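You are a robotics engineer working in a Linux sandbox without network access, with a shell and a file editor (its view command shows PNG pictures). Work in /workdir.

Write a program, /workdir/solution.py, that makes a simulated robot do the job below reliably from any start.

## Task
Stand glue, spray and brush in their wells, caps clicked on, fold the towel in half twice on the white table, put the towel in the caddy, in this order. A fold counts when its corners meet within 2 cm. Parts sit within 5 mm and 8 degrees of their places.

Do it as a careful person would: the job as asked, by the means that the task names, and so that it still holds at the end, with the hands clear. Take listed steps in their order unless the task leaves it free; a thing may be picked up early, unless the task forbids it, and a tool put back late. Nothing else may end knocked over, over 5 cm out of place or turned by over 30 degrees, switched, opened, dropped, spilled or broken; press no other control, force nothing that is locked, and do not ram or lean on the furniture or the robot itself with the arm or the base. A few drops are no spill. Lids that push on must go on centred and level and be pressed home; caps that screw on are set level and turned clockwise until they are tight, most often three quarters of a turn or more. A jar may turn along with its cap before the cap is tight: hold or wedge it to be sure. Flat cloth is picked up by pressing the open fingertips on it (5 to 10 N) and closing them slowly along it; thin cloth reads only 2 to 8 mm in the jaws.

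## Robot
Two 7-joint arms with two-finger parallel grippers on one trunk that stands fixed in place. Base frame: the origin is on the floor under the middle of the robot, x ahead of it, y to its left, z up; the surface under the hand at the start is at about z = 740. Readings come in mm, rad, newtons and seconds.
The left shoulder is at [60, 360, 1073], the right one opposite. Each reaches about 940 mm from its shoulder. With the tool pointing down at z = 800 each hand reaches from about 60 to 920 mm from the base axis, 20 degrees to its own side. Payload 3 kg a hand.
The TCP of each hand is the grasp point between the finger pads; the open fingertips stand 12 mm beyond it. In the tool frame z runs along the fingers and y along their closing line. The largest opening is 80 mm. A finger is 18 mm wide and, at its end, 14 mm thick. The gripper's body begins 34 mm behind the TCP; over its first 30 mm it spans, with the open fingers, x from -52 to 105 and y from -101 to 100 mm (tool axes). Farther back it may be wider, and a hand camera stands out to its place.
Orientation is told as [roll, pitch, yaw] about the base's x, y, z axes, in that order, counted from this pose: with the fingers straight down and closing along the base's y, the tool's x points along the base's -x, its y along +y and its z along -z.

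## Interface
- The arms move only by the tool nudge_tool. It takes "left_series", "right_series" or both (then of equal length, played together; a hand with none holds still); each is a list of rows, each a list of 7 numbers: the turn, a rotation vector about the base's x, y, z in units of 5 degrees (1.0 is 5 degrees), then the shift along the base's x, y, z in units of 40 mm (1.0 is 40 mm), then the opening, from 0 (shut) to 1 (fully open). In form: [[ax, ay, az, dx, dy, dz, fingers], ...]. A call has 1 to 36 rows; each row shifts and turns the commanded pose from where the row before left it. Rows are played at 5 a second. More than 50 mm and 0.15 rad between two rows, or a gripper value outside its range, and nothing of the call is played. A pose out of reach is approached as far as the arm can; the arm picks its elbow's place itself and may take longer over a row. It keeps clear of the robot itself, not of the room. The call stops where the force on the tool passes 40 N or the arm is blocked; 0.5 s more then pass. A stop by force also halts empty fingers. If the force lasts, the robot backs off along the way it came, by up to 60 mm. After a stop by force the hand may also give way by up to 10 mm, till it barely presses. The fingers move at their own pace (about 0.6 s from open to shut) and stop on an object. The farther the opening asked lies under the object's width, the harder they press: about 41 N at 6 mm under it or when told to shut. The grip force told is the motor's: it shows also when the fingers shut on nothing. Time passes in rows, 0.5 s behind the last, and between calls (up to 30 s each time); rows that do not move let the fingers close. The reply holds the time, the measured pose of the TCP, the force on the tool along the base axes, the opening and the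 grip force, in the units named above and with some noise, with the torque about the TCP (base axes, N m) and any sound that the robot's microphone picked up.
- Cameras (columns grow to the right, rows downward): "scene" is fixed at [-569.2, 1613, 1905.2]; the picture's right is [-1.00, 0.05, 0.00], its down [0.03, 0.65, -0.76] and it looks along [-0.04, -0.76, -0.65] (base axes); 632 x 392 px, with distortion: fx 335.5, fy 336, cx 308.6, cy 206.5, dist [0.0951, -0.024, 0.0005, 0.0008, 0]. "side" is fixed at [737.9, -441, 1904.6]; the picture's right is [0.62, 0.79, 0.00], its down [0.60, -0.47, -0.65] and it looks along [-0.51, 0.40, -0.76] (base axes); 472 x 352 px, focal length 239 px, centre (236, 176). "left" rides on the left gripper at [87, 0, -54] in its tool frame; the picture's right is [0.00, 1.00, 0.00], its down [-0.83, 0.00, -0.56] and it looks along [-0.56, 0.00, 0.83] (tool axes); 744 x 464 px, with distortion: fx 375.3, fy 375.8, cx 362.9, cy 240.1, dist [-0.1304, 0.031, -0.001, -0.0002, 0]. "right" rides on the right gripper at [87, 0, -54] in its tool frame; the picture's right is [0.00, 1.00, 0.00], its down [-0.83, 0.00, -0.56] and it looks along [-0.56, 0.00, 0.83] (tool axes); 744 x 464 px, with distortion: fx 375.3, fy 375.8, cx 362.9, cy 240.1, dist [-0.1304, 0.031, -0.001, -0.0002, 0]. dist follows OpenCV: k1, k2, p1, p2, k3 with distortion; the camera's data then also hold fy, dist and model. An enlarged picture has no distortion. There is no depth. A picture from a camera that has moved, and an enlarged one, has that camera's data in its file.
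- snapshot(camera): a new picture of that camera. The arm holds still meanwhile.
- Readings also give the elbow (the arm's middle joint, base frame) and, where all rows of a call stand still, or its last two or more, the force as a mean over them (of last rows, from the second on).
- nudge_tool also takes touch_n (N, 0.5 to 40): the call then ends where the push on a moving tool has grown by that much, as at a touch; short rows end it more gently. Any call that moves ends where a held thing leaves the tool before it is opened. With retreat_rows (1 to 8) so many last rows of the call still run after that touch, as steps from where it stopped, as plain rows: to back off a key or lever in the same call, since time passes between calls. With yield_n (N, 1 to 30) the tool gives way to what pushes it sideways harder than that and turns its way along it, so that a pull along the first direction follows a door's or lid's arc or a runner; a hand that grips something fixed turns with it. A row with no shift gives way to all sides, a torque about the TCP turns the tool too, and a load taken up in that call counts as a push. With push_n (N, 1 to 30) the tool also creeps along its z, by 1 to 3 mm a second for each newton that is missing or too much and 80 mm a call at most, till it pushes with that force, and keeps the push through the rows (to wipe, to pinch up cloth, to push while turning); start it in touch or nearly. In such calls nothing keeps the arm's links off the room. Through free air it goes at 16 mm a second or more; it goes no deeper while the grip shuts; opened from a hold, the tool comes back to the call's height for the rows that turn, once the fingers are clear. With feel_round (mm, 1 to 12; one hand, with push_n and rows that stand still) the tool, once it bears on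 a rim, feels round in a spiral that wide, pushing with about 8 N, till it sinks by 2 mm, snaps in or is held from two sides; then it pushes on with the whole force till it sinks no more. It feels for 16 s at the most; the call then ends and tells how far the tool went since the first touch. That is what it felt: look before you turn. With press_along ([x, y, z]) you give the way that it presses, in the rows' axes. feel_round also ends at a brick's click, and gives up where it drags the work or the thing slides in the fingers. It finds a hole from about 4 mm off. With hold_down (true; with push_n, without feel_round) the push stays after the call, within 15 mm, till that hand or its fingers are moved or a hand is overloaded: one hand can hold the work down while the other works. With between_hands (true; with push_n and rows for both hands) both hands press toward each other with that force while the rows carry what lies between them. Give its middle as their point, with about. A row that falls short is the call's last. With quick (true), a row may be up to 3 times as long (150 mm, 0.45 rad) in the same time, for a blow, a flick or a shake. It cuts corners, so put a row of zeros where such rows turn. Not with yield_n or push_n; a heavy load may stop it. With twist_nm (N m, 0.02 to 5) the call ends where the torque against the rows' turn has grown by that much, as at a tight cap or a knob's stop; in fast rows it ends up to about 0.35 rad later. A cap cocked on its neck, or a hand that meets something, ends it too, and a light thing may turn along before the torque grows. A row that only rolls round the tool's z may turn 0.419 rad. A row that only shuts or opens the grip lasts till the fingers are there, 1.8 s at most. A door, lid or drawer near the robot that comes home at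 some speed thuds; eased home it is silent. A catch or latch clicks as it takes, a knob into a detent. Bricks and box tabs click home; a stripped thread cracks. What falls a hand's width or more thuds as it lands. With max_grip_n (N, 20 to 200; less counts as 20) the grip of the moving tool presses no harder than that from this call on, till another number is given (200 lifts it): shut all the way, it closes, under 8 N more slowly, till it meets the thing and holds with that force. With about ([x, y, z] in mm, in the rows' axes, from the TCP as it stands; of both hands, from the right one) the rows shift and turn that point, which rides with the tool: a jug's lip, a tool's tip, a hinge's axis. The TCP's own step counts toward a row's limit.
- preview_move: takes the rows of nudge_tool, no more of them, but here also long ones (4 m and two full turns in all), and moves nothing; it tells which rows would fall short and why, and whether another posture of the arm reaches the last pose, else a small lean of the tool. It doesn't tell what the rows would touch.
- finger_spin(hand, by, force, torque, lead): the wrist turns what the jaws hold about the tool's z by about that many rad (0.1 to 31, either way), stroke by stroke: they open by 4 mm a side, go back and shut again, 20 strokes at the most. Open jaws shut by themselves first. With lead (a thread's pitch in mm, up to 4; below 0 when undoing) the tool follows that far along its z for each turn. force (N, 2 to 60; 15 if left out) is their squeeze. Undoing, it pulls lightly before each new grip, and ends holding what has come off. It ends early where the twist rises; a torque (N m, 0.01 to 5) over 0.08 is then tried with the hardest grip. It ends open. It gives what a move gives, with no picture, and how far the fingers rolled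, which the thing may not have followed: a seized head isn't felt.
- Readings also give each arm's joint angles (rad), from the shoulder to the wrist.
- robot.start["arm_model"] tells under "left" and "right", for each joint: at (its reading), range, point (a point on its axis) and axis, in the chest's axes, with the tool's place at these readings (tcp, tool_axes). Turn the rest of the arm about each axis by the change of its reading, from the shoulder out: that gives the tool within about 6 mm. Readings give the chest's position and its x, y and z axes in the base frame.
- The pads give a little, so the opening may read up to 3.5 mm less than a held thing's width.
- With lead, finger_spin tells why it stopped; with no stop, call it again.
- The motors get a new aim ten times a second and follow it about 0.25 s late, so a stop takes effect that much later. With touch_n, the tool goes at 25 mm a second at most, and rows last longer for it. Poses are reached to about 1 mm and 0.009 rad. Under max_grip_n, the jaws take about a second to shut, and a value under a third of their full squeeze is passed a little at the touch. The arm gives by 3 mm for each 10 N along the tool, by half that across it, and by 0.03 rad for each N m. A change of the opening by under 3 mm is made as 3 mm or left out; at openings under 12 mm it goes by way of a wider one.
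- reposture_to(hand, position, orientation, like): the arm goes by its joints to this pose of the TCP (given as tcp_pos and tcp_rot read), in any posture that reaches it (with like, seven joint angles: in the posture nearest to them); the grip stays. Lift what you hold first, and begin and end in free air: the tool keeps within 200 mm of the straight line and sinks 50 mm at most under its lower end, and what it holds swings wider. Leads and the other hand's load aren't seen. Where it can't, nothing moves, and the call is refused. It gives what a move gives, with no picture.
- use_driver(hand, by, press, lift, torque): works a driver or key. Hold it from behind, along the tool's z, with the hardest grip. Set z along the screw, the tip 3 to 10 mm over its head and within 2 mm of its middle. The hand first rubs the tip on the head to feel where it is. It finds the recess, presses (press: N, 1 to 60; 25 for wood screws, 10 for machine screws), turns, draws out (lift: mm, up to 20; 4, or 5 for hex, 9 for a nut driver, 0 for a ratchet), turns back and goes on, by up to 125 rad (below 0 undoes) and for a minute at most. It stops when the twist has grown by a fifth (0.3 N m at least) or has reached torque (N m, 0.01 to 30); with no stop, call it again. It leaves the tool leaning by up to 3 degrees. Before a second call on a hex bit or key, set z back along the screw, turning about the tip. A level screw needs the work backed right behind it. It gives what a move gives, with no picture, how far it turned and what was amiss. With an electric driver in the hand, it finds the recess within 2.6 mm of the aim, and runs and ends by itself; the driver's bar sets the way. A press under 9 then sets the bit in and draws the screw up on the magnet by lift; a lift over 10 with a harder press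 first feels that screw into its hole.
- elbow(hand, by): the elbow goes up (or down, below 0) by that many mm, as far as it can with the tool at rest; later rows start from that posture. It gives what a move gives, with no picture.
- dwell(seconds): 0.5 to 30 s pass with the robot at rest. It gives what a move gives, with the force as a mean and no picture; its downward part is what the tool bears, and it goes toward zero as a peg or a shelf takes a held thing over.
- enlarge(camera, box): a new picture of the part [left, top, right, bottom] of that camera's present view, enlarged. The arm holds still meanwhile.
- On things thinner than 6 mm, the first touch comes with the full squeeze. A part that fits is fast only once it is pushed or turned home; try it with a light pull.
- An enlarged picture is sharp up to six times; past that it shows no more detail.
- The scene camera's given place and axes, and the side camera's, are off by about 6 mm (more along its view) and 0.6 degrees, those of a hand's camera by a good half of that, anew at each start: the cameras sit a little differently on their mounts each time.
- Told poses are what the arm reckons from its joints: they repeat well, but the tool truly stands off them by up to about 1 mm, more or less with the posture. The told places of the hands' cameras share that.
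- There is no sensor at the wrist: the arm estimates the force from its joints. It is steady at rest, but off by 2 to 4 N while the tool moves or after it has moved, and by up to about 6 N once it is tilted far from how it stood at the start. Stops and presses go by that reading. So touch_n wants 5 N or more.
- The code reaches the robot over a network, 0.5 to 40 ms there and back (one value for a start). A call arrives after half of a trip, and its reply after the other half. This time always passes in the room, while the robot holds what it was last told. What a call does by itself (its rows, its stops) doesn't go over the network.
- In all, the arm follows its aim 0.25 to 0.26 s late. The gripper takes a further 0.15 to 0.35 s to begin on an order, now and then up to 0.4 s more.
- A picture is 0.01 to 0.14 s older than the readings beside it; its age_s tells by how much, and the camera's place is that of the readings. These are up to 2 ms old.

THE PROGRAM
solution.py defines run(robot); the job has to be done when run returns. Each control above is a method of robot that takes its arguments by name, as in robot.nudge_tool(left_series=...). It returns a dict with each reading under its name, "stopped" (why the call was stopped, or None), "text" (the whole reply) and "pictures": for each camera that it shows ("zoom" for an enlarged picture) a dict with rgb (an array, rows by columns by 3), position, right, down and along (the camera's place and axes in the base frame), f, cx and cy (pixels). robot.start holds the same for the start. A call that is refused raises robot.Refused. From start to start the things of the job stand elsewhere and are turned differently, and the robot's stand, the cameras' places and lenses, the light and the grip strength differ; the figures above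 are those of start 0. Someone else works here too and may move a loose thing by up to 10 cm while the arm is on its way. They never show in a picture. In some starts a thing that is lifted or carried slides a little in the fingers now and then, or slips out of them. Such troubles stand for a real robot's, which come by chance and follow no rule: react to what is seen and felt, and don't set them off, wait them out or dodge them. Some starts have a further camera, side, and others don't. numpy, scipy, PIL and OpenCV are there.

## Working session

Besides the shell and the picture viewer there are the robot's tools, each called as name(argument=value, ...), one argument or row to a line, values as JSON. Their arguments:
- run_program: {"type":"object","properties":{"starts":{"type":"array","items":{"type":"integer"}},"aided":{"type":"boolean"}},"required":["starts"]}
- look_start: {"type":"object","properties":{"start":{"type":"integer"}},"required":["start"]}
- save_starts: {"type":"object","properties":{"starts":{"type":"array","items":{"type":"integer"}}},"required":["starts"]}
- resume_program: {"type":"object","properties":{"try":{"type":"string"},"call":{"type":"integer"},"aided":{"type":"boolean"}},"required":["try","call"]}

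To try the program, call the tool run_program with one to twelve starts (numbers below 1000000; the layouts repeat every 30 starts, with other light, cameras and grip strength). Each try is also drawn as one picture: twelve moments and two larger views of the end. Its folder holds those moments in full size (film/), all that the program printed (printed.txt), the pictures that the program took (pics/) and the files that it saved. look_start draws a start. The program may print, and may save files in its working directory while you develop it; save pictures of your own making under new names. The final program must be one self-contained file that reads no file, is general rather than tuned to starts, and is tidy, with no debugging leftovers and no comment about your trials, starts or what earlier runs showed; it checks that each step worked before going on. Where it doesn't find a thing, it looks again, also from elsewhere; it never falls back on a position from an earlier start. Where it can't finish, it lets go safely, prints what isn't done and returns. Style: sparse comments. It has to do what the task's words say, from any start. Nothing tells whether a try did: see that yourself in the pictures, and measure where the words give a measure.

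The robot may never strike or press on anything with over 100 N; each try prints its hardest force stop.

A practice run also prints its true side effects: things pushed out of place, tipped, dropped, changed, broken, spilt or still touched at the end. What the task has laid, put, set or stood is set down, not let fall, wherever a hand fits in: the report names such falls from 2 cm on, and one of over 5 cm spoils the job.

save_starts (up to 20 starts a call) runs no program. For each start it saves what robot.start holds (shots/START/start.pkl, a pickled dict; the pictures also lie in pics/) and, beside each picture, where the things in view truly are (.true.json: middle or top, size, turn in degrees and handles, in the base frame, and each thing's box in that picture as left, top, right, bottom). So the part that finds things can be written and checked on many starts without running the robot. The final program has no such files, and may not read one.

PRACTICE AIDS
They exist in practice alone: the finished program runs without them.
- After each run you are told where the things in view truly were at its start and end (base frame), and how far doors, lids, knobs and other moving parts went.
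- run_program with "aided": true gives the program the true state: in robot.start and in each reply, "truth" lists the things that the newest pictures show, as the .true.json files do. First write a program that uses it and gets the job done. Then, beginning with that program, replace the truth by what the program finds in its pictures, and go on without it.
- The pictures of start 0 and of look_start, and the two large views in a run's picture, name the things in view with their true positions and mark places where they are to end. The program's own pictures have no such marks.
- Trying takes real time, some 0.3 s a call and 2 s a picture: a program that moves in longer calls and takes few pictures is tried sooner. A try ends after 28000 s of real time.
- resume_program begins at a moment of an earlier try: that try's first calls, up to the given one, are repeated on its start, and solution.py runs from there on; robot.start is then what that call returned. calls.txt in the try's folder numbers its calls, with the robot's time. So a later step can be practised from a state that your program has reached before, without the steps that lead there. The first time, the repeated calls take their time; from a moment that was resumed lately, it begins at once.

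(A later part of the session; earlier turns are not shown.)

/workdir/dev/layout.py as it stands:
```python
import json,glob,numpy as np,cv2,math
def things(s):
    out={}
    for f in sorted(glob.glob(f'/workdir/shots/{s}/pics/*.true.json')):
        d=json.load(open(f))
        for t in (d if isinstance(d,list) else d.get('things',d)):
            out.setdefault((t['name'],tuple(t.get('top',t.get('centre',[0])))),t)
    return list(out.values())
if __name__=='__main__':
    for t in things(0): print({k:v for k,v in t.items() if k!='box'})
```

```bash
cd /workdir && cat src/g_fold.py && cat dev/hf.py dev/tw2.py dev/dbg.py dev/mk.sh
```

```text
    # ------------------------------------------------------------ folding

    def midline(self, sheet, way, inset):
        """Middle, heading and length of the line across `way` that halves the towel."""
        far, near = sheet.ends(way)
        left, right = ((far[h] + near[h]) / 2 for h in HANDS)
        return (left + right) / 2, heading(left - right) % 360, norm(left - right) - 2 * inset

    def lane(self):
        return max(self.side - WIDTH / 2 - 20, min(self.side - WIDTH / 2, self.bench.right + 125 + WIDTH / 2))

    def lay(self, span, tilts, start, way, y, path):
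        """Lays the hanging halves down along x; each point of the path is a distance, a height and a roll."""
        def poses(ahead, z, roll):
            level = abreast(vec(start + way * ahead, y, z), 90, span, tilts)
            return {h: (p, turn((0, way, 0), roll) @ axes) for h, (p, axes) in level.items()}

        self.rig.play([poses(way * (500 - start), 932, path[0][2]), poses(0, 930, path[0][2])], speed=150, spin=0.1)
        self.rig.wait(1)
        rel(self.rig, 'hang')
        self.rig.play([poses(*point) for point in path], speed=120)
        rel(self.rig, 'laid')
        self.place = vec(start + way * (path[-1][0] - 80), y, 0)
        self.let_go(HANDS, X['open'], (X['away'] * way, 0, 0))

    def first_fold(self, sheet):
        middle, across, span = self.midline(sheet, sheet.axis(vec(1, 0, 0)), 16)
        poses = abreast(at(middle, PRESS), across, span, (0, 0))
        mark('fold1', [p for p, _ in poses.values()]); c = tc(self.rig); log('MID', I(middle), round(across), round(span), None if c is None else (I(c.mean(0) - middle), [I(q) for q in c]), [self.fits(h, *poses[h]) for h in HANDS])
        if not self.nip(poses, X['jaw1']):
            return self.let_go(HANDS)
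        self.rig.play([abreast(at(middle, 930), across, span, (0, 0))], speed=110)
        self.lay(span, (0, 0), self.start + 30, 1, self.lane(), X['path1'])
        pairlog(self.rig, c, across)
        return True

    def second_fold(self, sheet):
        middle, across, span = self.midline(sheet, sheet.lengthwise(), 12)
        poses = abreast(at(middle, PRESS + 3), across, span, (-17, -17))
        mark('fold2', [p for p, _ in poses.values()]); c = tc(self.rig); log('MID', I(middle), round(across), round(span), None if c is None else (I(c.mean(0) - middle), [I(q) for q in c]), [self.fits(h, *poses[h], FULL) for h in HANDS])
        if not self.nip(poses, FULL):
            return self.let_go(HANDS)
        self.rig.play([abreast(at(middle, 935), across, span, (-17, -17))], speed=100)
        self.rig.play([abreast(vec(500, self.side - 90, 930), a, span, (-17, -17)) for a in np.linspace(across, 90, 7)[1:]], speed=100, spin=0.1)
        self.lay(span, (-8, -20), *X['lay2'], self.side - 90, X['path2'])
        rel(self.rig, 'PACKET')
        return True
def cl(g, note):
    c = tc(g)
    if c is None: return
    log('C', note, [I(q) for q in c], spread(c), 'L', I(g.pos('left')), 'R', I(g.pos('right')), [g.width(h) for h in HANDS]); return c
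def pics(g, note, hands=HANDS):
    for h in hands:
        v = g.look(h); cv2.imwrite('pic_%03d_%s_%s.png' % (_N[0], note, h), v.rgb[..., ::-1])
def zoomat(g, p, note, cam='scene', r=45):
    v = View(g.call('snapshot', camera=cam)['pictures'][cam]); u = v.project(p)
    z = g.call('enlarge', camera=cam, box=[int(u[0] - r), int(u[1] - .62 * r), int(u[0] + r), int(u[1] + .62 * r)])['pictures']['zoom']['rgb']; cv2.imwrite('pic_%03d_%s_zoom.png' % (_N[0], note), z[..., ::-1])
def variant(options):
    k = int(open('/workdir/dev/counter').read()); open('/workdir/dev/counter', 'w').write(str(k + 1)); log('VAR', k, options[k % len(options)]); return options[k % len(options)]
def rel(g, note):
    c = tc(g); m = np.median(c, axis=0); log('REL', note, spread(c), [I(q - at(m, 740)) for q in c], [g.width(h) for h in HANDS])
def rel(g, note):
    c = tc(g)
    if c is None: return
    m = np.median(c, axis=0); log('REL', note, spread(c), [I(q - at(m, 740)) for q in c], [g.width(h) for h in HANDS])
def pairlog(g, c0, across):
    if c0 is None: return
    c = tc(g); a = toward(across); w = toward(across - 90); o = sorted(range(4), key=lambda k: -c0[k] @ a)
    log('STRIP top-bottom', [I(c[max(p, key=lambda k: c[k][2])] - c[min(p, key=lambda k: c[k][2])]) for p in (o[:2], o[2:])])
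X.update(jaw1=44, open=30, away=10, lay2=(720, -1),
         path1=[(40, 895, 0), (100, 860, 0), (180, 800, 0), (210, 770, 0), (230, 760, 0)],
         path2=[(0, 887, 45), (60, 862, 45), (110, 832, 45), (150, 812, 45), (190, 778, 25), (210, 764, 10)])
X['lay2'] = (680, -1)
def cz(g, note):
    c = tc(g)
    if c is not None: log('C', note, [I(q - (0, 0, 740)) for q in c], 'R', I(g.pos('right')))
    return c
def pairlog(g, c0, across):
    if c0 is None: return
    c = tc(g); o = np.argsort(-c0 @ toward(across)); w = toward(across - 90)
    log('STRIP top-bottom', [I(c[min(p, key=lambda k: c0[k] @ w)] - c[max(p, key=lambda k: c0[k] @ w)]) for p in (o[:2], o[2:])])
def run(robot):
    try: main(robot)
    except Exception:
        import traceback; log('CRASH', traceback.format_exc()[-400:].replace('\n', ' | '))
SH = {'k': 0}
def draw_sheet(rig, view, sheet):
    ch = Chart(sheet.middle[:2] - 250, sheet.middle[:2] + 250, 1.0)
    im = view.sample(view.rgb, ch.points(742)).copy()
    def ix(p): i = ch.index(p); return int(i[1]), int(i[0])
    for t in sheet.tips:
        p = t.p; cv2.circle(im, ix(p), 3, (0, 255, 0), 2); cv2.putText(im, '%d' % (100 * t.chance), (ix(p)[0] - 35, ix(p)[1] + 15), 0, 0.6, (0, 120, 0), 2)
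        for r in t.runs:
            if norm(r) > 120: cv2.line(im, ix(p), ix(p + r), (0, 255, 255), 1)
    c = corners(rig, fresh=False)
    for k, q in enumerate(c if c is not None else ()):
        cv2.circle(im, ix(q), 4, (0, 0, 255), 2); cv2.putText(im, '%d:%d' % (k, q[2] - 740), (ix(q)[0] + 5, ix(q)[1]), 0, 0.6, (0, 0, 255), 2)
    cv2.putText(im, '%.2f %dx%d' % (sheet.area, *sheet.sides), (270, 490), 0, 0.8, (255, 255, 0), 2)
    SH.update(im=im, ix=ix, k=SH['k'] + 1); mark('', [])
    log('SHEET', SH['k'], 'area %.2f' % (sheet.area), np.round(sheet.sides), sheet.middle[:2].round(), np.linalg.norm(sheet.box - sheet.corners, axis=1).round())
def mark(note, pts):
    for p in pts: cv2.circle(SH['im'], SH['ix'](p), 8, (255, 0, 255), 2)
    cv2.putText(SH['im'], note, (10, 490), 0, 0.8, (255, 255, 0), 2)
    cv2.imwrite('top_%02d.jpg' % SH['k'], SH['im'][..., ::-1])
    if note: log('ACT', note)
def true_bench(g):
    b = Bench(g)
    for t in g.robot.start['truth']: LAST[t['name'] + ('T' if 'top' in t else '')] = t
    if 'caddyT' not in LAST or 'white tableT' not in LAST: g.call('snapshot', camera='scene')
    c = LAST['caddyT']; b.caddy = Caddy((*c['top'][:2], c['yaw']))
    for n in ('glue', 'spray'):
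        t = LAST.get(TN[n])
        if t: b.loose[n] = Thing(n, at(t['centre'], 744))
    b.done = {'glue', 'spray', 'brush', 'glue cap', 'spray cap'}; b.loose = {k + '_': v for k, v in b.loose.items()}
    return b
X = {}
def niplog(rig, poses, before): log('NIP', {h[0]: float(v) for h, v in before.items()}, [(rig.width(h), rig.read[h + '_grip_force']) for h in poses])
def resumed(robot):
    g = Rig(robot); g.read = g.call('dwell', seconds=0.5); g.call('snapshot', camera='scene'); robot.start['truth'] = []
    for h in HANDS: g.sync(h); g.jaw[h] = g.width(h) if g.width(h) > 12 else 0
    b = true_bench(g); t = LAST['white tableT']['top']; b.near, b.far, b.right = t[0] - 398, t[0] + 180, t[1] - 338
    return g, b
def tc(g):
    g.call('snapshot', camera='scene'); return np.array(LAST['towel']['own_corners'])
X = {'z': 760}
I = lambda v: np.round(v).astype(int).tolist()
def foldlog(rig, note, c0, layers):
    if c0 is None: return
    if note in X.get('pics', ()):
        for h in HANDS:
            v = rig.look(h); cv2.imwrite('pic_%03d_%s.png' % (_N[0], note), v.rgb[60:, 100:640, ::-1])
    c = tc(rig); o = np.argsort(-c0[:, 0]); far = sorted(o[:2], key=lambda k: -c0[k, 1]); near = sorted(o[2:], key=lambda k: -c0[k, 1])
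    if layers == 1:
        X['top'], X['bot'] = far, near
        log('FOLD1', note, 'far-tcp', [I(c[k] - rig.pos(h)) for k, h in zip(far, HANDS)], 'near', [I(c[k]) for k in near], 'gap', [I(c[a] - c[b]) for a, b in zip(far, near)], 'w', [rig.width(h) for h in HANDS])
    else:
        far = sorted(o[:2], key=lambda k: -c0[k, 2]); near = sorted(o[2:], key=lambda k: c0[k, 2])
        log('FOLD2', note, 'inner,outer-tcp', [I(c[k] - rig.pos('right')) for k in far], 'bottom', I(c[near[0]]), 'rel', [I(c[k] - c[near[0]]) for k in (near[1], *far)], 'w', [rig.width(h) for h in HANDS], spread(c) if note == 'up' else '')
def spread(c):
    d = c[:, None] - c; return 'spread %.0f / %.0f' % (np.linalg.norm(d[..., :2], axis=2).max(), np.linalg.norm(d, axis=2).max())
def gaplog(rig, note):
    c = tc(rig)
    if c is not None and 'top' in X: log('GAP', note, [I(c[a] - c[b]) for a, b in zip(X['top'], X['bot'])])
def tc(g):
    if 'truth' not in g.robot.start: return None
    g.call('snapshot', camera='scene'); return np.array(LAST['towel']['own_corners'])
X['fold'] = {1: dict(along=18, inset=12, dz=0, dip=1, jaw=40, tilts=[(0, 0), (-10, 0), (-20, 0)], shear=0, short=27, z=766, speed=150, slow=80, open=16, fwd=26, up=0, spread=8, pat=754),
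             2: dict(along=18, inset=10, dz=1, dip=4, jaw=42, tilts=[(-15, -15), (-10, -20), (-20, -10), (-5, -20)], shear=0, short=30, z=772, speed=150, slow=80, open=20, fwd=30, up=0, spread=8, pat=760)}

def drape_release(f):
    g = f.rig; g.play([{h: (None, None, 30) for h in HANDS}])
    g.play([{h: (g.aim[h][0] + (20, 0, 0),) for h in HANDS}, {h: (at(g.aim[h][0] + (25, 0, 0), 830),) for h in HANDS}], speed=90)
X['z'] = 768; X['release'] = drape_release
def begin(robot):
    g = Rig(robot); b = true_bench(g)
    g.travel('left', vec(430, 280, 1000), tool(-90), FULL, height=930); g.look('left')
    b.measure_table(); return g, b, Folder(b), np.random.default_rng(int(abs(robot.start['left_tcp_pos'][0]) * 10))

import time as _time, pickle as _pickle
def log(*a):
    with open('log.txt', 'a') as f: print(*a, file=f)
_call = Rig.call
_N = [0]
LAST = {}
def _dbg_call(self, name, **args):
    t = _time.time()
    L = _call(self, name, **args)
    _N[0] += 1
    if L.get('truth'):
        LAST.update({t_['name'] + ('T' if 'top' in t_ else ''): t_ for t_ in L['truth']})
    s = '#%d %s w%.1f' % (_N[0], name, _time.time() - t)
    if 'time' in L:
        s += ' t%.1f' % L['time']
        for h in HANDS:
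            if h + '_series' in args or args.get('hand') == h or name == 'dwell':
                s += ' | %s %s r%s F%s w%.1f g%.0f' % (h[0].upper(), L[h + '_tcp_pos'], np.round(np.degrees(L[h + '_tcp_rot'])).astype(int).tolist(), L[h + '_wrist_force'], L[h + '_gripper_width'], L[h + '_grip_force'])
        known = ('stops so far', 'time', 'left_', 'right_', 'chest', 'left joints allow', 'right joints allow')
        extra = [l for l in L['text'].split('\n') if not l.startswith(known)]
        if 'out of reach' in L['text']: s += ' elbows %s %s joints %s %s' % (L['left_elbow'], L['right_elbow'], L['left_joint angles'], L['right_joint angles'])
        if extra: s += ' !! ' + ' / '.join(extra)
    elif name == 'preview_move':
        s += ' ' + L['text']
    else:
        s += ' ' + str(args)
    log(s)
    return L
Rig.call = _dbg_call
def corners(rig, cam='scene', fresh=True):
    if fresh: rig.call('snapshot', camera=cam)
    t = LAST.get('towel')
    if t is None: return None
    log('   own', [[int(v) for v in c] for c in t['own_corners']], 'open', t.get('lies_open'), 'top', t.get('top_z'), {k: v for k, v in t.items() if k not in ('own_corners', 'lies_open', 'top_z', 'name', 'corners', 'centre')})
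    return np.array(t['own_corners'])
TN = {'glue': 'glue stick', 'spray': 'bed spray', 'brush': 'nozzle brush'}
def tr(g, name, fresh=True):
    if 'truth' not in g.robot.start: return
    if fresh: g.call('snapshot', camera='side' if 'side' in g.robot.start['pictures'] else 'scene')
    t = LAST.get(TN.get(name, name)); c = LAST.get('caddyT')
    if t and c: log('   TRUE', name, t['centre'], 'tilt', t.get('tilt'), 'yaw', t.get('yaw'), '| caddy', c['top'], c['yaw'])
def show(v, things, caddy, tag):
    k = 2; im = cv2.resize(v.rgb, None, fx=k, fy=k, interpolation=cv2.INTER_CUBIC)
    for t in things:
        if t is None: continue
        pts, _ = t.contour(v)
        for p in v.project(t.place(pts)): cv2.circle(im, (int((p[0] + .5) * k), int((p[1] + .5) * k)), 1, (255, 255, 0), -1)
    if caddy:
        for p in v.project(caddy.points(v)): cv2.circle(im, (int((p[0] + .5) * k), int((p[1] + .5) * k)), 1, (0, 255, 0), -1)
    cv2.imwrite('dbg_%03d_%s.jpg' % (_N[0], tag), im[..., ::-1])
def cmp(g, thing, well=False):
    if 'truth' not in g.robot.start: return
    g.call('snapshot', camera='scene'); t = LAST.get(TN.get(thing.name, thing.name))
    if t: log('   ERR', thing.name, (thing.place((0, 0, (thing.height + thing.parts[0][1][:, 2].min()) / 2)) - t['centre']).round(1), 'lean', round(thing.lean(), 1), 'true', t.get('tilt'), t.get('up', ''))
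#!/bin/bash
cd /workdir; cat src/*.py dev/dbg.py $(for n in "$@"; do echo dev/$n.py; done) > solution.py; python3 dev/lint.py solution.py
```

```bash
cd /workdir && cat src/d_bench.py && cat dev/e40b.py dev/e42.py dev/e45.py dev/e49.py dev/e48.py dev/e38.py dev/rl.sh
```

```text
# ---------------------------------------------------------------- the table and what is on it

ORDER = ("glue", "spray", "brush", "glue cap", "spray cap")


@functools.cache
def hand_points(opening):
    """Points on the skin of the fingers, gripper, camera and wrist, in the tool's axes."""
    near = opening / 2
    boxes = [(-32, 32, -101, 101, -105, -34), (-53, -30, -19, 19, -82, -43), (30, 105, -22, 22, -80, -40),
             (-50, 50, -50, 50, -260, -105)]
    for s in (-1, 1):
        boxes += [(-9, 9, s * near, s * (near + 14), -10, TIP), (-11, 11, s * near, s * (near + 27), -34, -10)]
    points = []
    for box in boxes:
        lines = [np.linspace(a, b, 2 + int(abs(b - a) / 14)) for a, b in zip(box[::2], box[1::2])]
        grid = np.stack(np.meshgrid(*lines, indexing="ij"), -1)
        skin = np.ones(grid.shape[:3], bool)
        skin[1:-1, 1:-1, 1:-1] = False
        points.append(grid[skin])
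    return np.vstack(points)


def table_limits(view):
    """The table's near edge and where other things begin on its far and right sides, or None."""
    light = cv2.GaussianBlur(np.log(view.image.mean(2) + 0.05), (0, 0), 1.2)
    smooth = cv2.erode(((np.hypot(*np.gradient(light)) < 0.025) & view.tones["white"] & view.open).astype(np.uint8), None)
    chart = Chart(view.eye[:2] - (350, 600), view.eye[:2] + (550, 300), 4.0)
    level = chart.points(TABLE)
    found = blobs(cv2.morphologyEx(view.sample(smooth, level), cv2.MORPH_OPEN, np.ones((3, 3))), 10000)
    if not found:
        return None
    bare = found[0]
    ahead = np.where(bare, chart.x, np.nan)[:, (abs(chart.y[0] - view.eye[1]) < 80) & bare.any(0)]
    near, far = np.median(np.nanmin(ahead, 0)) - 5, np.median(np.nanmax(ahead, 0)) + 5
    towel = ndimage.binary_dilation(view.sample(view.tones["orange"].astype(np.uint8), level), iterations=8)
    unseen = ndimage.binary_dilation(view.sample(view.open.astype(np.uint8), level) == 0, iterations=4)
    taken = ndimage.binary_opening(~bare & ~towel & ~unseen, iterations=3) & (abs(chart.x - near - 220) < 180)
    right = chart.y[taken & (chart.y < view.eye[1] - 120)].max(initial=chart.y.min())
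    return (near, far, right) if far - near > 450 else None


class Bench:
    """What is known of the table, the caddy and its things."""

    def __init__(self, rig):
        self.rig, self.caddy = rig, None
        self.near = self.far = self.right = None
        self.done, self.loose = set(), {}

    def standing(self):
        return {name: stowed(name, self.caddy, name + " cap" in self.done) for name in WELLS if name in self.done}

    def things(self, but=None):
        return [thing for name, thing in (self.standing() | self.loose).items() if name != but]

    def headroom(self, points, things, margin=3.0):
        """How far the points stay above whatever is under them."""
        under = np.maximum.reduce([self.caddy.level(points, margin), 825 * (points[:, 1] < self.right + margin),
                                   np.minimum(TABLE + 1.4 * (points[:, 0] + margin - self.far), 1015)])
        low = points[:, 2] < 900
        if things and low.any():
            discs = np.vstack([thing.discs() for thing in things])
            over = np.linalg.norm(points[low, None, :2] - discs[:, :2], axis=2) < discs[:, 3] + margin + 5
            under[low] = np.maximum(under[low], (over * discs[:, 2]).max(1))
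        return float((points[:, 2] - under).min())

    def room(self, pose, opening, things, margin=3.0):
        return self.headroom(pose[0] + hand_points(opening) @ pose[1].T, things, margin)

    def overlook(self, h, p, height, yaw):
        """A picture from straight above a place."""
        axes = tool(yaw, 25)
        self.rig.travel(h, at(p, TABLE + height) - axes @ LENS, axes, FULL, height=880)
        return self.rig.look(h)

    def measure_table(self):
        for x, y in ((490, -230), (450, -300), (560, -150)):
            limits = table_limits(self.overlook("right", (x, y), 580, 0))
            if limits:
                self.near, self.far, self.right = limits
                return
        raise Failed("the table was not found")

    def vantages(self, h, target, wishes):
        """Pictures of a place, for each wish (yaw, tilt, distance) from as near that yaw as the arm allows."""
        rig, views, used = self.rig, [], []
        for yaw, tilt, distance in wishes:
            for change in (0, -30, 30, -60, 60, -90, -120, 90):
                axes = tool(SIDE[h] * (yaw + change), tilt)
                p = target - distance * axes @ vec(-0.45, 0, 0.89) - axes @ LENS
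                fresh = all(abs(yaw + change - a) > 50 or tilt != b for a, b in used)
                if fresh and 300 < norm((p - shoulder(h))[:2]) < 760 and rig.reaches(h, rig.route(h, rig.aim[h], (p, axes), 910)):
                    rig.travel(h, p, axes, FULL)
                    views.append(rig.look(h))
                    used.append((yaw + change, tilt))
                    break
        return views

    def seek_caddy(self, h):
        places = [self.caddy.place((0, 30, 0))] if self.caddy else []
        for p in places + [(470, 180), (540, 380), (500, -50), (620, 200), (400, 450), (500, -300)]:
            for view in self.vantages(h, at(p, TABLE), [(0, 28, 500)]):
                caddy = find_caddy(view, self.caddy if self.done else None)
                if caddy:
                    self.caddy = caddy
                    return
        raise Failed("the caddy was not found")

    def measure_caddy(self, h, distance=330, yaw=0):
        """Fixes the caddy's pose from two close pictures, and returns them."""
        for attempt in range(4):
            if attempt or not self.caddy:
                self.seek_caddy(h)
            wishes = [(yaw - 25 * attempt - more, 0, distance + 15 * attempt) for more in (0, 75)]
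            views = self.vantages(h, self.caddy.place((0, 40, BLOCK)), wishes)
            poses = [fit.pose for view in views if (fit := self.caddy.refined(view))]
            if len(poses) >= (1 if attempt else 2) and norm(poses[0][:2] - poses[-1][:2]) < 5:
                self.caddy = Caddy(np.mean(poses, 0))
                return views
        raise Failed("the caddy could not be measured")
def settle(g, hands, free, force):
    for k in range(3):
        push = {h: g.force(h)[2] - free[h] for h in hands}
        if all(abs(v - force) < 2 for v in push.values()): break
        g.play([{h: (g.aim[h][0] + 0.36 * (push[h] - force) * UP,) for h in hands}], speed=25)
    log('PUSH', k, [round(g.force(h)[2] - free[h], 1) for h in hands])
def press2(f, poses, jaw, force):
    g = f.rig; f.go(f.approach(poses) + [{h: (p + 14 * UP, None, jaw) for h, (p, _) in poses.items()} | {"speed": 100}])
    lag = {h: np.clip(g.aim[h][0] - g.pos(h), -2, 2) for h in poses}; free = {h: g.force(h)[2] for h in poses}
    g.play([{h: (p + lag[h] + 1 * UP,) for h, (p, _) in poses.items()}], speed=30)
    settle(g, poses, free, force); return free
def take(g, c0, note):
    c = tc(g); m = c0[:, 1].mean(); o = sorted(range(4), key=lambda k: (c0[k, 1] > m, c0[k, 0]))
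    log('TAKE', note, 'R(out,in) L(out,in)', [I([c[k, 0] - c0[k, 0], (c[k, 1] - c0[k, 1]) * np.sign(m - c0[k, 1]), c[k, 2] - 740]) for k in o], [g.width(h) for h in HANDS], [round(g.force(h)[2]) for h in HANDS])
def zj(g, note, h='left'):
    z = g.call('enlarge', camera=h, box=[273, 250, 453, 460])['pictures']['zoom']['rgb']; cv2.imwrite('pic_%03d_%s.png' % (_N[0], note), np.clip(255 * (z[..., ::-1] / 200.) ** 0.6, 0, 255).astype(np.uint8))
V = [dict(j1=18, j2=58), dict(j1=18, j2=58), dict(j1=0, j2=46), dict(j1=0, j2=46)]
def main(robot):
    v = dict(il=16, ir=12, F=11) | variant(V); g, b = resumed(robot); f = Folder(b); c0 = tc(g); f.place = c0.mean(0) + (78, 0, 0)
    s = f.look(420); mid, across, span = f.midline(s, s.lengthwise(), 0)
    mid = mid + toward(across) * (v['ir'] - v['il']) / 2; span -= v['il'] + v['ir']; t = (-8, -20)
    free = press2(f, abreast(at(mid, PRESS + 3), across, span, t), 44, v['F'])
    g.play([{h: (None, None, v['j1']) for h in HANDS}], max_grip_n=40); take(g, c0, 'first'); zj(g, 'first')
    down = {h: (g.aim[h][0],) for h in HANDS}
    g.play([{h: (g.aim[h][0] + 3.5 * UP,) for h in HANDS}, {h: (g.aim[h][0] + 8 * UP, None, v['j2']) for h in HANDS} | {'rows': 4}]); take(g, c0, 'open'); zj(g, 'open')
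    g.play([down], speed=25); settle(g, HANDS, free, v['F'])
    g.play([{h: (None, None, 0) for h in HANDS}], max_grip_n=40); take(g, c0, 'shut')
    g.play([{h: (g.aim[h][0] + 3 * UP, None, 0) for h in HANDS}, {**{h: () for h in HANDS}, "rows": 2}], max_grip_n=200); zj(g, 'bite')
    g.play([abreast(at(mid, 935), across, span, t)], speed=100); take(g, c0, 'hang'); zj(g, 'hang')
    y = f.side - 90
    g.play([abreast(vec(500, y, 930), a, span, t) for a in np.linspace(across, 90, 7)[1:]], speed=100, spin=0.1)
    f.lay(span, t, 330, 1, y, X['path2']); rel(g, 'PACKET')
V = [dict(jaw=52, inset=24, z=800)]
def topv(f, note, h='left', p=None):
    g = f.rig; v = f.bench.overlook(h, p, 300, -120); s = find_sheet(v, 900); draw_sheet(g, v, s); rel(g, note); return s
def main(robot):
    v = variant(V); g, b = resumed(robot); f = Folder(b); c0 = tc(g); h = 'left'
    f.stand_by('right'); s = topv(f, 'before', p=c0.mean(0) + (78, -78, 0))
    m = s.box.mean(0); out = heading(s.axis(vec(1, 0, 0))) - 45
    press2(f, {h: (at(m, PRESS + 7), tool(out - 90))}, 80, 8); z = g.aim[h][0][2]
    m2 = vec(560, -230, 0); g.play([{h: (at(m + (m2 - m) * k, z), tool(out - 90 + (135 - out) * k))} for k in (.25, .5, .75, 1)], speed=120, spin=0.145); rel(g, 'slid')
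    g.move(h, at(m2, 830)); c = tc(g).mean(0); m = at(LAST['towel']['centre'], 0); out = heading(m - c); c = m + 112 * toward(out)
    R = norm(c - m) - v['inset']
    pose = (at(m + R * toward(out), PRESS + 5), tool(out - 270)); mark('nip', [pose[0]])
    press2(f, {h: pose}, v['jaw'], 11)
    g.play([{h: (None, None, 0)}], max_grip_n=40); g.play([{h: (g.aim[h][0] + 3 * UP, None, 0)}, {h: (), "rows": 2}], max_grip_n=200); rel(g, 'nipped'); zj(g, 'nip')
    def P(p, a, z): return {h: (at(p, z), tool(a - 270))}
    p = m + R * toward(out); z = v['z']
    g.play([P(p + 10 * toward(out), out, z), P(p + 120 * toward(out), out, z)], speed=80); rel(g, 'dragged'); pics(g, 'drag', [h])
    p = p + 120 * toward(out); legs = []
    for a in np.linspace(out, 90, 6)[1:]: p = p + 18 * toward(a); legs.append(P(p, a, z))
    g.play(legs, speed=80); rel(g, 'curved')
    m = p - R * toward(95); g.play([P(m + R * toward(a), a, 780) for a in np.linspace(90, 45, 4)], speed=80); rel(g, 'turned'); pics(g, 'turn', [h])
    end = g.aim[h][0] + 5 * toward(45)
    g.move(h, at(end, 766), speed=50); free = {h: g.force(h)[2]}; g.move(h, at(end, 756), speed=20); settle(g, [h], free, 7); rel(g, 'down')
    g.play([{h: (None, None, v['jaw'])}]); rel(g, 'opened'); g.move(h, at(end, 900), speed=80); topv(f, 'after', p=m)
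def prof(g, note, c0, h='left', pic=True):
    c = tc(g); o = sorted(range(4), key=lambda k: (c0[k, 1] < c0[:, 1].mean(), c0[k, 0]))
    log('P', note, 'L near,far R near,far', [I([c[k, 0], c[k, 2] - 740]) for k in o], 'hand', I(g.pos('left')))
    if pic: z = g.call('snapshot', camera=h)['pictures'][h]['rgb']; cv2.imwrite('pic_%03d_%s.png' % (_N[0], note), z[60:, 100:640, ::-1])
V = ['edge', 'drag']
def main(robot):
    v = variant(V)
    g, b = resumed(robot); f = Folder(b); c0 = tc(g); f.place = c0.mean(0); s = f.look()
    middle, across, span = f.midline(s, s.axis(vec(1, 0, 0)), 16)
    f.nip(abreast(at(middle, PRESS), across, span, (0, 0)), 44)
    g.play([abreast(at(middle, 930), across, span, (0, 0))], speed=110)
    y, E = f.lane(), b.near
    def P(x, z, roll): return {h: (p, turn((0, 1, 0), roll) @ axes) for h, (p, axes) in abreast(vec(x, y, z), 90, span, (0, 0)).items()}
    if v == 'edge':
        g.play([P(420, 930, 20), P(E - 10, 930, 45)], speed=150); prof(g, 'hang', c0)
        path = [(E - 10, 825, 45), (E + 50, 820, 45), (E + 110, 815, 45), (E + 150, 810, 40), (560, 795, 20), (610, 770, 5), (632, 760, 0)]
    else:
        g.play([P(372, 930, 0)], speed=150); g.wait(1); prof(g, 'hang', c0)
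        path = [(390, 897, 0), (450, 887, 0), (510, 875, 0), (560, 845, 0), (600, 805, 0), (640, 770, 0), (660, 760, 0)]
    for p in path:
        stop = g.play([P(*p)], speed=120); prof(g, 'x%d' % p[0] + str(stop or ''), c0)
def main(robot):
    g = Rig(robot); b = Bench(g)
    g.travel('left', vec(430, 280, 1000), tool(-90), FULL, height=930); g.look('left')
    b.measure_table(); Stower(b).run(); log('STOWED at call', _N[0], g.read['time'])
    f = Folder(b); s = f.spread(); log('FLAT at call', _N[0])
    if not f.first_fold(s): return
    s = f.look(420); log('STRIP at call', _N[0])
def main(robot):
    g, b, f, rng = begin(robot)
    s = f.spread(); log('FLAT at call', _N[0])
    if not f.first_fold(s): return
    s = f.look(420); log('STRIP at call', _N[0])
    if not f.second_fold(s): return
    s = f.look(350); log('PACKET at call', _N[0])
#!/bin/bash
cd /workdir; for r in "$@"; do for d in runs/${r}_*; do echo "== $d"; grep -v "^#" $d/log.txt | grep -v "   own\|SHEET\|ACT\|PUSH" | cut -c1-${W:-170}; done; done
```

```bash
cd /workdir && sed -n 1,130p src/c_things.py && cat src/b_view.py
```

```text
# ---------------------------------------------------------------- the caddy

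FLOOR, RIM, BLOCK = 744.0, 762.0, 772.0
WELLS = {"glue": (-70.0, 143.0, 13.5), "spray": (0.0, 143.0, 17.0), "brush": (70.0, 143.0, 10.4)}


def caddy_edges():
    """Points on the caddy's upper edges, their dark-to-bright normals, and which belong to wells."""
    rays = np.array([toward(a) for a in range(0, 360, 9)])
    points = [vec(x, y, BLOCK) + r * rays for x, y, r in WELLS.values()]
    normals = [rays] * 3
    sides = [((-100, 170, BLOCK), (100, 170, BLOCK), 90, 30), ((-100, -107, RIM), (100, -107, RIM), -90, 20)]
    for s, out in ((1, 0), (-1, 180)):
        sides += [((110 * s, 112, BLOCK), (110 * s, 164, BLOCK), out, 10), ((107 * s, -100, RIM), (107 * s, 90, RIM), out, 20)]
    for a, b, out, count in sides:
        points.append(np.linspace(a, b, count))
        normals.append(np.tile(toward(out), (count, 1)))
    points = np.vstack(points)
    return points, np.vstack(normals), np.arange(len(points)) < 3 * len(rays)


class Caddy:
    """The caddy at x, y (the middle of its tray) and yaw."""

    POINTS, NORMALS, IN_WELL = caddy_edges()

    def __init__(self, pose):
        self.pose, self.origin, self.axes = vec(*pose), at(pose, 0), turn(UP, pose[2])
        self.normals = self.NORMALS @ self.axes.T

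    def place(self, local):
        return np.asarray(local, float) @ self.axes.T + self.origin

    def local(self, points):
        return (points - self.origin) @ self.axes

    def well(self, name):
        return self.place((*WELLS[name][:2], FLOOR))

    def level(self, points, margin=0.0):
        """Height of the caddy or the table under the points."""
        x, y, _ = np.moveaxis(self.local(points), -1, 0)
        inside = (abs(x) < 110 + margin) & (abs(y - 30) < 140 + margin)
        return np.select([~inside, y > 106 - margin, np.maximum(abs(x), abs(y)) > 104 - margin], [TABLE, BLOCK, RIM], FLOOR)

    def points(self, view):
        """The edges that show against their background: of a side that faces the camera, that is its foot."""
        points = self.place(self.POINTS)
        points[~self.IN_WELL & (np.sum((view.eye - points) * self.normals, 1) > 0), 2] = TABLE
        return points

    def contrast(self, view, light, gap):
        """How well the outer edges show, and how well those of the wells do."""
        rise = [view.sample(light, (self.points(view) + d * self.normals)[None], np.nan)[0] for d in (-gap, gap)]
        rise = np.nan_to_num(np.clip(rise[1] - rise[0], -0.2, 0.7))
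        return float(rise[~self.IN_WELL].mean()), float(rise[self.IN_WELL].mean())

    def snapped(self, view):
        """The pose nearby that suits this picture best, as a first guess for its edges."""
        light = np.where(view.open, np.log(view.image.mean(2) + 0.05), np.nan).astype(np.float32)
        pose = self.pose
        for gap, steps in ((8, (4, 4, 2)), (4, (2, 2, 1)), (2, (1, 1, 0.5))):
            pose, _ = climb(lambda q: np.dot(Caddy(q).contrast(view, light, gap), (1, 0.3)), pose, steps, 2)
        return Caddy(pose), Caddy(pose).contrast(view, light, 3)

    def observe(self, view, reach, hidden):
        points = self.points(view)
        pixels = view.project(points)
        along = view.project(points + np.cross(UP, self.normals)) - pixels
        normals = along[:, ::-1] * (1, -1) / (np.linalg.norm(along, axis=1, keepdims=True) + 1e-9)
        normals *= np.sign(np.sum(normals * (view.project(points + self.normals) - pixels), 1))[:, None]
        return normals, *view.edges(pixels, normals, reach, hidden, rising=True)

    def fitted(self, view, hidden, used, moves, reaches):
        """The caddy moved to fit some of its edges, with how many of them fit and how many could."""
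        caddy = self
        for reach in reaches:
            normals, edges, found, seen = caddy.observe(view, reach, hidden)

            def misfit(q):
                return np.sum((view.project(Caddy(caddy.pose + q @ moves).points(view)) - edges) * normals, 1)[found & used]

            q = least_squares(lambda q: np.r_[misfit(q), q], np.zeros(len(moves)), loss="soft_l1", f_scale=0.2 * reach).x
            good, caddy = np.sum(abs(misfit(q)) < 1.3), Caddy(caddy.pose + q @ moves)
        log('  caddy', good, np.sum(seen & used), caddy.pose.round(1))  #D
        return caddy, good, np.sum(seen & used)

    def refined(self, view):
        """The caddy as this picture has it, or None if it isn't about here."""
        caddy, good, most = self.snapped(view)[0].fitted(view, None, ~self.IN_WELL, 10 * np.eye(3), (5, 3, 2))
        return caddy if good > max(30, 0.55 * most) else None

    def centred(self, view, name, hidden):
        """The caddy shifted so that one well fits a close picture, or None if the well isn't there."""
        own = np.arange(len(self.POINTS)) // 40 == list(WELLS).index(name)
        caddy, good, most = self.fitted(view, hidden, own, 3 * np.eye(3)[:2], (8, 4, 2))
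        return caddy if good >= max(10, 0.6 * most) else None


def find_caddy(view, last=None):
    """The empty wells tell which way round it stands; once they are taken, its last pose does."""
    chart = Chart((100, -700), (950, 800), 2.0)
    blue = view.sample((view.tones["blue"] & view.open).astype(np.uint8), chart.points(RIM))
    for blob in blobs(cv2.morphologyEx(blue, cv2.MORPH_CLOSE, np.ones((5, 5))), 4000)[:2]:
        middle, _, angle = cv2.minAreaRect(chart.place(outline(blob)).astype(np.float32))
        guesses = [Caddy((*(middle - 30 * toward(yaw + 90)[:2]), yaw)) for yaw in angle + np.arange(0, 360, 90)
                   if last is None or abs(wrap(yaw - last.pose[2])) <= 90]
        caddy, (outer, wells) = max((guess.snapped(view) for guess in guesses), key=lambda t: sum(t[1]))
        log('  find', round(outer, 2), round(wells, 2), caddy.pose.round())  #D
        if outer > 0.22 and (last or wells > 0.2):
            return caddy
    return None


# ---------------------------------------------------------------- loose things

def drum(radius, low, high):
    return np.array([at(radius * toward(a), z) for z in (low, high) for a in range(0, 360, 10)])


def slab(width, depth, low, high):
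    return np.array(list(itertools.product((-width / 2, width / 2), (-depth / 2, depth / 2), (low, high))), float)


# Convex parts stacked along z from the foot; the longest one gives a thing its colour.
PARTS = {
    "glue": [("white", drum(13, 1.4, 8.2)), ("purple", drum(13.35, 8.2, 61.5)), ("white", drum(13, 61.5, 64)),
             ("white", drum(10.6, 64, 77)), ("white", drum(9, 77, 83.5))],


# ---------------------------------------------------------------- pictures

class View:
    """A picture with its camera model."""

    def __init__(self, picture):
        self.rgb = np.ascontiguousarray(picture["rgb"][..., :3], dtype=np.uint8)
        self.eye = vec(*picture["position"])
        self.axes = Rotation.from_matrix(np.array([picture[k] for k in ("right", "down", "along")]).T).as_matrix()
        self.lens = np.array([[picture["f"], 0, picture["cx"]], [0, picture.get("fy", picture["f"]), picture["cy"]], [0, 0, 1]])
        self.dist = vec(*picture.get("dist", [0] * 5))
        self.open = np.ones(self.rgb.shape[:2], bool)
        self.image = balanced(self.rgb)
        self.tones = tones(self.image)

    def project(self, points):
        q = (np.asarray(points, float) - self.eye) @ self.axes
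        depth = np.maximum(q[..., 2], 1e-3)
        x, y = np.clip(q[..., 0] / depth, -2, 2), np.clip(q[..., 1] / depth, -2, 2)
        k1, k2, p1, p2, k3 = self.dist
        r = x * x + y * y
        gain = 1 + r * (k1 + r * (k2 + r * k3))
        u = x * gain + 2 * p1 * x * y + p2 * (r + 2 * x * x)
        v = y * gain + p1 * (r + 2 * y * y) + 2 * p2 * x * y
        return np.stack([self.lens[0, 0] * u + self.lens[0, 2], self.lens[1, 1] * v + self.lens[1, 2]], -1)

    def rays(self, pixels):
        pixels = np.asarray(pixels, float).reshape(-1, 1, 2)
        flat = cv2.undistortPointsIter(pixels, self.lens, self.dist, None, None, (cv2.TERM_CRITERIA_COUNT, 20, 0))
        return np.c_[flat.reshape(-1, 2), np.ones(len(flat))] @ self.axes.T

    def on_level(self, pixels, z):
        rays = self.rays(pixels)
        return self.eye + rays * ((z - self.eye[2]) / rays[:, 2:])

    def sample(self, image, points, outside=0):
        uv = self.project(points).astype(np.float32)
        return cv2.remap(image, uv[..., 0], uv[..., 1], cv2.INTER_LINEAR, borderValue=outside)

    def edges(self, pixels, normals, reach, hidden=None, rising=False):
        """The sharpest edge near each pixel along its normal, and whether there is one."""
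        steps = np.arange(-reach - 2, reach + 2.01, 0.25)
        grid = (pixels[:, None] + normals[:, None] * steps[:, None]).astype(np.float32)
        profile = cv2.remap(np.sqrt(self.image), grid[..., 0], grid[..., 1], cv2.INTER_CUBIC)
        slope = 4 * ndimage.gaussian_filter1d(profile, 3, axis=1, order=1)[:, 8:-8]
        sharp = slope.sum(2) / 3 ** 0.5 if rising else np.linalg.norm(slope, axis=2)
        best = sharp.argmax(1)
        clear = (self.open if hidden is None else self.open & ~hidden).astype(np.uint8)
        seen = cv2.remap(clear, grid[..., 0], grid[..., 1], cv2.INTER_NEAREST).all(1)
        found = seen & (best > 0) & (best < sharp.shape[1] - 1) & (sharp.max(1) > 0.025)
        return pixels + normals * steps[8:-8][best][:, None], found, seen


class Camera:
    """A hand camera, whose true seat on the gripper is found from the outline of the open pads."""

    PADS = np.array([(6.7, s * (40 + d), 11.4, 0, -1) for s in (-1, 1) for d in (2, 3.5, 5, 6.5, 8)]
                    + [(x, s * 40, z, -s, 0) for s in (-1, 1)
                       for x, z in ((-4.4, 11.4), (-5.6, 10.9), (-6.5, 10.2), (-7.1, 9.2), (-7.6, 8.1))])
    SPREAD = vec(2.2, 2.2, 4.2, 0.0035, 0.0035, 0.0035)

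    def __init__(self, view, p, axes):
        self.told, self.errors = ((view.eye - p) @ axes, axes.T @ view.axes), []

    def seat(self, view, error, p=np.zeros(3), axes=np.eye(3)):
        eye, own = self.told
        view.eye, view.axes = p + axes @ (eye + own @ error[:3]), axes @ own @ spun(error[3:])
        return view

    def calibrate(self, view):
        light, normals = np.log(view.image.max(2) + 0.05), self.PADS[:, 3:]

        def pads(q):
            return self.seat(view, q * self.SPREAD).project(self.PADS[:, :3])

        def contrast(q):
            inner, outer = (ndimage.map_coordinates(light, (pads(q) + d * normals).T[::-1], order=1) for d in (-5, 5))
            return np.minimum(outer - inner, 0.5).sum() - 0.5 * np.sum(inner > -0.7) - 0.05 * q @ q

        q = max((0.8 * vec(*q, 0, 0, 0) for q in itertools.product(range(-5, 6), repeat=3)), key=contrast)
        for reach in (8, 4):
            edges, found, _ = view.edges(pads(q), normals, reach, rising=True)

            def misfit(z):
                return np.sum((pads(z) - edges) * normals, 1)[found]

            q = least_squares(lambda z: np.r_[2 * np.arcsinh(misfit(z)), z], q).x
        if np.sum(abs(misfit(q)) < 0.8) >= 18:
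            self.errors.append(q * self.SPREAD)

    def placed(self, view, p, axes, opening):
        """The view from where the camera truly is, with the fingers masked."""
        if opening > FULL - 1 and len(self.errors) < 3:
            self.calibrate(view)
        self.seat(view, np.median(self.errors or [np.zeros(6)], axis=0), p, axes)
        half = max(opening / 2 - 2.5, 0)
        (left, v), (right, _) = view.project(p + np.array([[11, -half, 13], [11, half, 13]]) @ axes.T).astype(int)
        view.open[max(v - 4, 0):, :left + 1] = view.open[max(v - 4, 0):, right:] = False
        return view


class Chart:
    """A level grid on the table: rows run along x, columns along y."""

    def __init__(self, low, high, cell):
        self.low, self.cell = vec(*low[:2]), cell
        self.x, self.y = np.meshgrid(np.arange(low[0], high[0], cell), np.arange(low[1], high[1], cell), indexing="ij")

    def points(self, z):
        return np.dstack([self.x, self.y, np.full(self.x.shape, z)])

    def place(self, contour):
        return self.low + self.cell * np.asarray(contour, float).reshape(-1, 2)[:, ::-1]

    def index(self, places):
        return np.round((np.asarray(places)[..., :2] - self.low) / self.cell).astype(int)


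def balanced(rgb):
    """The picture with its bright, dull parts (the table) made neutral grey of level 1."""
    image = rgb.astype(np.float32)
    top, low = image.max(2), image.min(2)
    dull = (top - low < 0.3 * top) & (top < 250)
    if dull.sum() < 500:
        return image / 160
    bright = dull & (top >= np.percentile(top[dull], 55))
    return image / np.median(image[bright], axis=0)


def tones(image):
    """Masks of the colours that matter."""
    r, g, b = np.moveaxis(cv2.GaussianBlur(image, (0, 0), 0.7), -1, 0) + 0.01
    top, low = np.maximum.reduce([r, g, b]), np.minimum.reduce([r, g, b])
    return {
        "blue": (b > 1.45 * r) & (b > 1.2 * g) & (g > 1.1 * r),
        "purple": (r > 1.06 * g) & (b > np.where(top > 0.4, 1.2, 1.35) * g) & (b > 1.08 * r),
        "green": (g > 1.5 * r) & (g > 0.95 * b) | (g > 1.17 * r) & (g > 1.1 * b),
        "red": (r > 1.9 * g) & (r > 1.6 * b) & (g < 1.2 * b),
        "yellow": (g > 1.3 * b) & (g > 0.55 * r) & (g < 1.1 * r),
        "orange": (b < 0.62 * r) & (g < 0.74 * r) & (g - b > 0.05 * r),
        "white": (low > 0.72 * top) & (top > 0.3),
    }


def blobs(mask, least):
    count, labels, stats, _ = cv2.connectedComponentsWithStats(mask.astype(np.uint8), connectivity=4)
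    order = sorted(range(1, count), key=lambda k: -stats[k, cv2.CC_STAT_AREA])
    return [labels == k for k in order if stats[k, cv2.CC_STAT_AREA] >= least]


def outline(mask):
    contours, _ = cv2.findContours(mask.astype(np.uint8), cv2.RETR_EXTERNAL, cv2.CHAIN_APPROX_NONE)
    return max(contours, key=len).reshape(-1, 2)
```

```bash
cd /workdir && cat dev/layout2.py dev/lib.py && ls shots | head -50 && cat dev/mont.py
```

```text
exec(open('/workdir/dev/layout.py').read().split("if __name__")[0])
import pickle
ims=[]
for s in range(30):
    T=things(s); im=np.full((450,750,3),60,np.uint8)
    def px(p): return (int((750-p[1])/2),int((1100-p[0])/2))
    def rect(c,size,yaw,col,fill=-1):
        a=math.radians(yaw); R=np.array([[math.cos(a),-math.sin(a)],[math.sin(a),math.cos(a)]])
        P=[np.array(c[:2])+R@(np.array(size[:2])*np.array(k)/2) for k in ((1,1),(1,-1),(-1,-1),(-1,1))]
        cv2.fillPoly(im,[np.array([px(p) for p in P])],col); return np.array(P)
    line=f'{s:2d} '
    for t in T:
        if t['name']=='white table': rect(t['top'],t['size'],t['yaw'],(230,230,230)); line+=f"edge {t['top'][0]-395:.0f} ty {t['top'][1]:.0f} "
    for t in T:
        n=t['name']
        if n=='white table' or (n=='caddy' and 'top' in t): continue
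        if n=='towel':
            cv2.fillPoly(im,[np.array([px(p) for p in t['corners']])],(0,128,255)); line+=f" towel {t['centre'][:2]}"; continue
        if 'size' not in t or 'centre' not in t: line+=' ?'+n; continue
        if n in('glue stick','bed spray','nozzle brush','glue cap','spray cap'): continue
        P=rect(t['centre'],t['size'],t.get('yaw',0),(160,60,0) if n=='caddy' else (0,160,0))
        if n=='caddy':
            c=[u for u in T if u['name']=='caddy' and 'top' in u][0]
            line+=f" caddy {c['top'][:2]} yaw {c['yaw']:.0f} ymin {P[:,1].min():.0f}"
            cv2.circle(im,px(np.array(c['top'][:2])+143*np.array([-math.sin(math.radians(c['yaw'])),math.cos(math.radians(c['yaw']))])),8,(0,0,255),-1)
        elif P[:,1].min()<300: line+=f" [{n} x{P[:,0].min():.0f}..{P[:,0].max():.0f} y{P[:,1].min():.0f}..{P[:,1].max():.0f} z{t['foot_top_z'][1]:.0f}]"
    cv2.circle(im,px((60,360)),387,(0,0,255),1); cv2.circle(im,px((60,-360)),387,(255,0,0),1); cv2.circle(im,px((60,-360)),150,(255,0,0),1)
    cv2.putText(im,str(s),(10,440),0,1.5,(0,255,255),3)
    ims.append(cv2.resize(im,(375,225),interpolation=cv2.INTER_AREA)); print(line)
cv2.imwrite('/workdir/view/a.png',np.vstack([np.hstack(ims[k:k+5]) for k in range(0,30,5)]))
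import sys,pickle,json,glob,time
from PIL import Image
for f in ('a_base','b_view','c_things','d_bench','f_towel'): exec(open('/workdir/src/%s.py'%f).read())
log=print
np.set_printoptions(precision=2,suppress=True,linewidth=170)
NOM=(vec(86.7,0,-53.5), np.array([[0,1,0],[-0.827,0,-0.5622],[-0.5622,0,0.827]]).T)
def rawview(png):
    d=json.load(open(png[:-4]+'.json')); d['rgb']=np.array(Image.open(png).convert('RGB'))
    v=View(d); R=Rotation.from_matrix(v.axes@NOM[1].T).as_matrix(); v.tcp=(v.eye-R@NOM[0],R)
    return v
def loadview(png, jaw=80, cam=None):
    v=rawview(png)
    if cam is None: cam=Camera(v,*v.tcp); cam.errors=[np.zeros(6)]*3
    return cam.placed(v,*v.tcp,jaw)
def camera_of(run,h,n=6):
    cam=None
    for f in sorted(glob.glob(run+'/pics/*_%s.png'%h))[:n]:
        v=rawview(f); cam=cam or Camera(v,*v.tcp)
        if len(cam.errors)<3: cam.calibrate(v)
    return cam
def draw(v,things=(),caddy=None,k=2):
    im=cv2.resize(v.rgb,None,fx=k,fy=k,interpolation=cv2.INTER_CUBIC)
    for t in things:
        if t is None: continue
        pts,_=t.contour(v)
        for p in v.project(t.place(pts)): cv2.circle(im,(int((p[0]+.5)*k),int((p[1]+.5)*k)),1,(255,255,0),-1)
    if caddy:
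        for p in v.project(caddy.points(v)): cv2.circle(im,(int((p[0]+.5)*k),int((p[1]+.5)*k)),1,(0,255,0),-1)
    return im
COL={'blue':(0,0,160),'purple':(200,0,255),'green':(0,255,0),'red':(255,0,0),'yellow':(255,255,0),'orange':(255,128,0),'white':(200,200,200)}
def toneimg(v):
    im=np.zeros_like(v.rgb)
    for k,c in COL.items(): im[v.tones[k]]=c
    im[~v.open]//=3
    return im
0
1
10
11
12
13
14
15
16
17
18
19
2
20
21
22
23
24
25
26
27
28
29
3
4
5
6
7
8
9
import sys, glob
from PIL import Image, ImageDraw
def mont(files, out, cols=2, w=None, crop=None):
    ims=[Image.open(f).convert('RGB') for f in files]
    if crop: ims=[i.crop(crop) for i in ims]
    w=w or max(i.width for i in ims)
    ims=[i.resize((w,round(i.height*w/i.width)),Image.LANCZOS) for i in ims]
    h=max(i.height for i in ims); rows=(len(ims)+cols-1)//cols
    W=Image.new('RGB',(w*cols,h*rows))
    for k,(i,f) in enumerate(zip(ims,files)):
        ImageDraw.Draw(i).text((3,2),f.split('/')[-1][:-4],fill=(255,255,0))
        W.paste(i,(w*(k%cols),h*(k//cols)))
    W.save(out)
if __name__=='__main__':
    mont(sys.argv[4:], '/workdir/view/'+sys.argv[1]+'.png', int(sys.argv[2]), int(sys.argv[3]) or None)
```

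```bash
cd /workdir && sed -n 130,215p src/c_things.py
```

```text
             ("white", drum(10.6, 64, 77)), ("white", drum(9, 77, 83.5))],
    "spray": [("white", drum(16.5, 1.4, 8)), ("green", drum(16.85, 8, 65.4)), ("white", drum(16.5, 65.4, 70)),
              ("white", drum(13.5, 70, 81.4)), ("white", drum(7, 81.4, 96))],
    "brush": [("red", slab(15, 15.2, 0, 75)), ("red", slab(15.2, 29.6, 75, 86.7)), ("yellow", slab(11.5, 26.5, 86.7, 103))],
    "glue cap": [("purple", drum(13, 0, 26.8))],
    "spray cap": [("green", drum(16.4, 0, 32))],
}
SHOULDERS = {"glue": 64.0, "spray": 70.0}


class Thing:
    """A loose thing with its foot at p; the third of its axes runs up through it."""

    def __init__(self, name, p, axes=None, parts=None):
        self.name, self.p, self.axes = name, p, np.eye(3) if axes is None else axes
        self.parts = parts or PARTS[name]
        self.colour, body = max(self.parts, key=lambda part: np.ptp(part[1][:, 2]))
        self.radius, self.middle = body[:, 1].max(), body[:, 2].mean()
        self.height = self.parts[-1][1][:, 2].max()

    def place(self, local):
        return np.asarray(local, float) @ self.axes.T + self.p

    def centre(self):
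        return self.place((0, 0, self.height / 2))

    def skin(self):
        return self.place(np.vstack([corners for _, corners in self.parts]))

    def lean(self):
        return math.degrees(math.acos(np.clip(self.axes[2, 2], -1, 1)))

    def moved(self, by, pivot):
        spin = spun(by[3:])
        return Thing(self.name, pivot + by[:3] + spin @ (self.p - pivot), spin @ self.axes, self.parts)

    def carried(self, start, end):
        """Where it is once the hand that holds it has gone from one pose to another."""
        return self.moved(np.r_[end[0] - start[0], twist(start[1], end[1])], start[0])

    def discs(self):
        """Level discs (x, y, top, radius) that cover it from above."""
        rows = []
        for _, corners in self.parts:
            radius = np.hypot(corners[:, 0], corners[:, 1]).max()
            for z in np.linspace(corners[:, 2].min(), corners[:, 2].max(), 2 + int(np.ptp(corners[:, 2]) / 8)):
                rows.append([*self.place((0, 0, z)) + UP * radius * math.sin(math.radians(self.lean())), radius])
        return np.array(rows)

    def hulls(self, view):
        """Colour, corners and their pixels for each part's outline, from the farthest part to the nearest."""
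        eye = (view.eye - self.p) @ self.axes[:, 2]
        hulls = []
        for colour, corners in sorted(self.parts, key=lambda part: -max(part[1][:, 2].min() - eye, eye - part[1][:, 2].max())):
            pixels = view.project(self.place(corners))
            keep = cv2.convexHull(pixels.astype(np.float32), returnPoints=False)[:, 0]
            hulls.append((colour, corners[keep], pixels[keep]))
        return hulls

    def paint(self, view, hulls=None):
        """Each pixel's part, counted from 1 in the order of the hulls."""
        canvas = np.zeros(view.open.shape, np.uint8)
        for k, (_, _, pixels) in enumerate(hulls or self.hulls(view)):
            cv2.fillConvexPoly(canvas, np.round(16 * pixels).astype(np.int32), k + 1, shift=4)
        return canvas

    def match(self, view, hidden):
        """How many pixels speak for this pose, less those against it, and how many could."""
        hulls = self.hulls(view)
        canvas = self.paint(view, hulls)
        u, v, w, h = cv2.boundingRect(canvas)
        box = np.s_[v:v + h, u:u + w]
        canvas = canvas[box] * (view.open[box] & ~hidden[box])
        score = most = 0.0
        # A glossy label loses its colour when it is seen along its length.
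        facing = norm(np.cross(unit(view.eye - self.place((0, 0, self.middle))), self.axes[:, 2]))
        sure = np.clip(2.5 * facing - 0.6, 0.1, 1) if self.name in ("glue", "spray") else 1.0
        for k, (colour, _, _) in enumerate(hulls):
            hits = view.tones[colour][box][canvas == k + 1]
            gain, loss = {"white": (0.5, 0.7), "yellow": (1.0, 0.3)}.get(colour, (1.0, sure))
            score += gain * hits.sum() - loss * (~hits).sum()
            most += gain * (hits.sum() + min(loss / gain, 1) * (~hits).sum())
        return score, most

    def contour(self, view):
        """Own points, pixels and outward normals along the visible borders between colours."""
```

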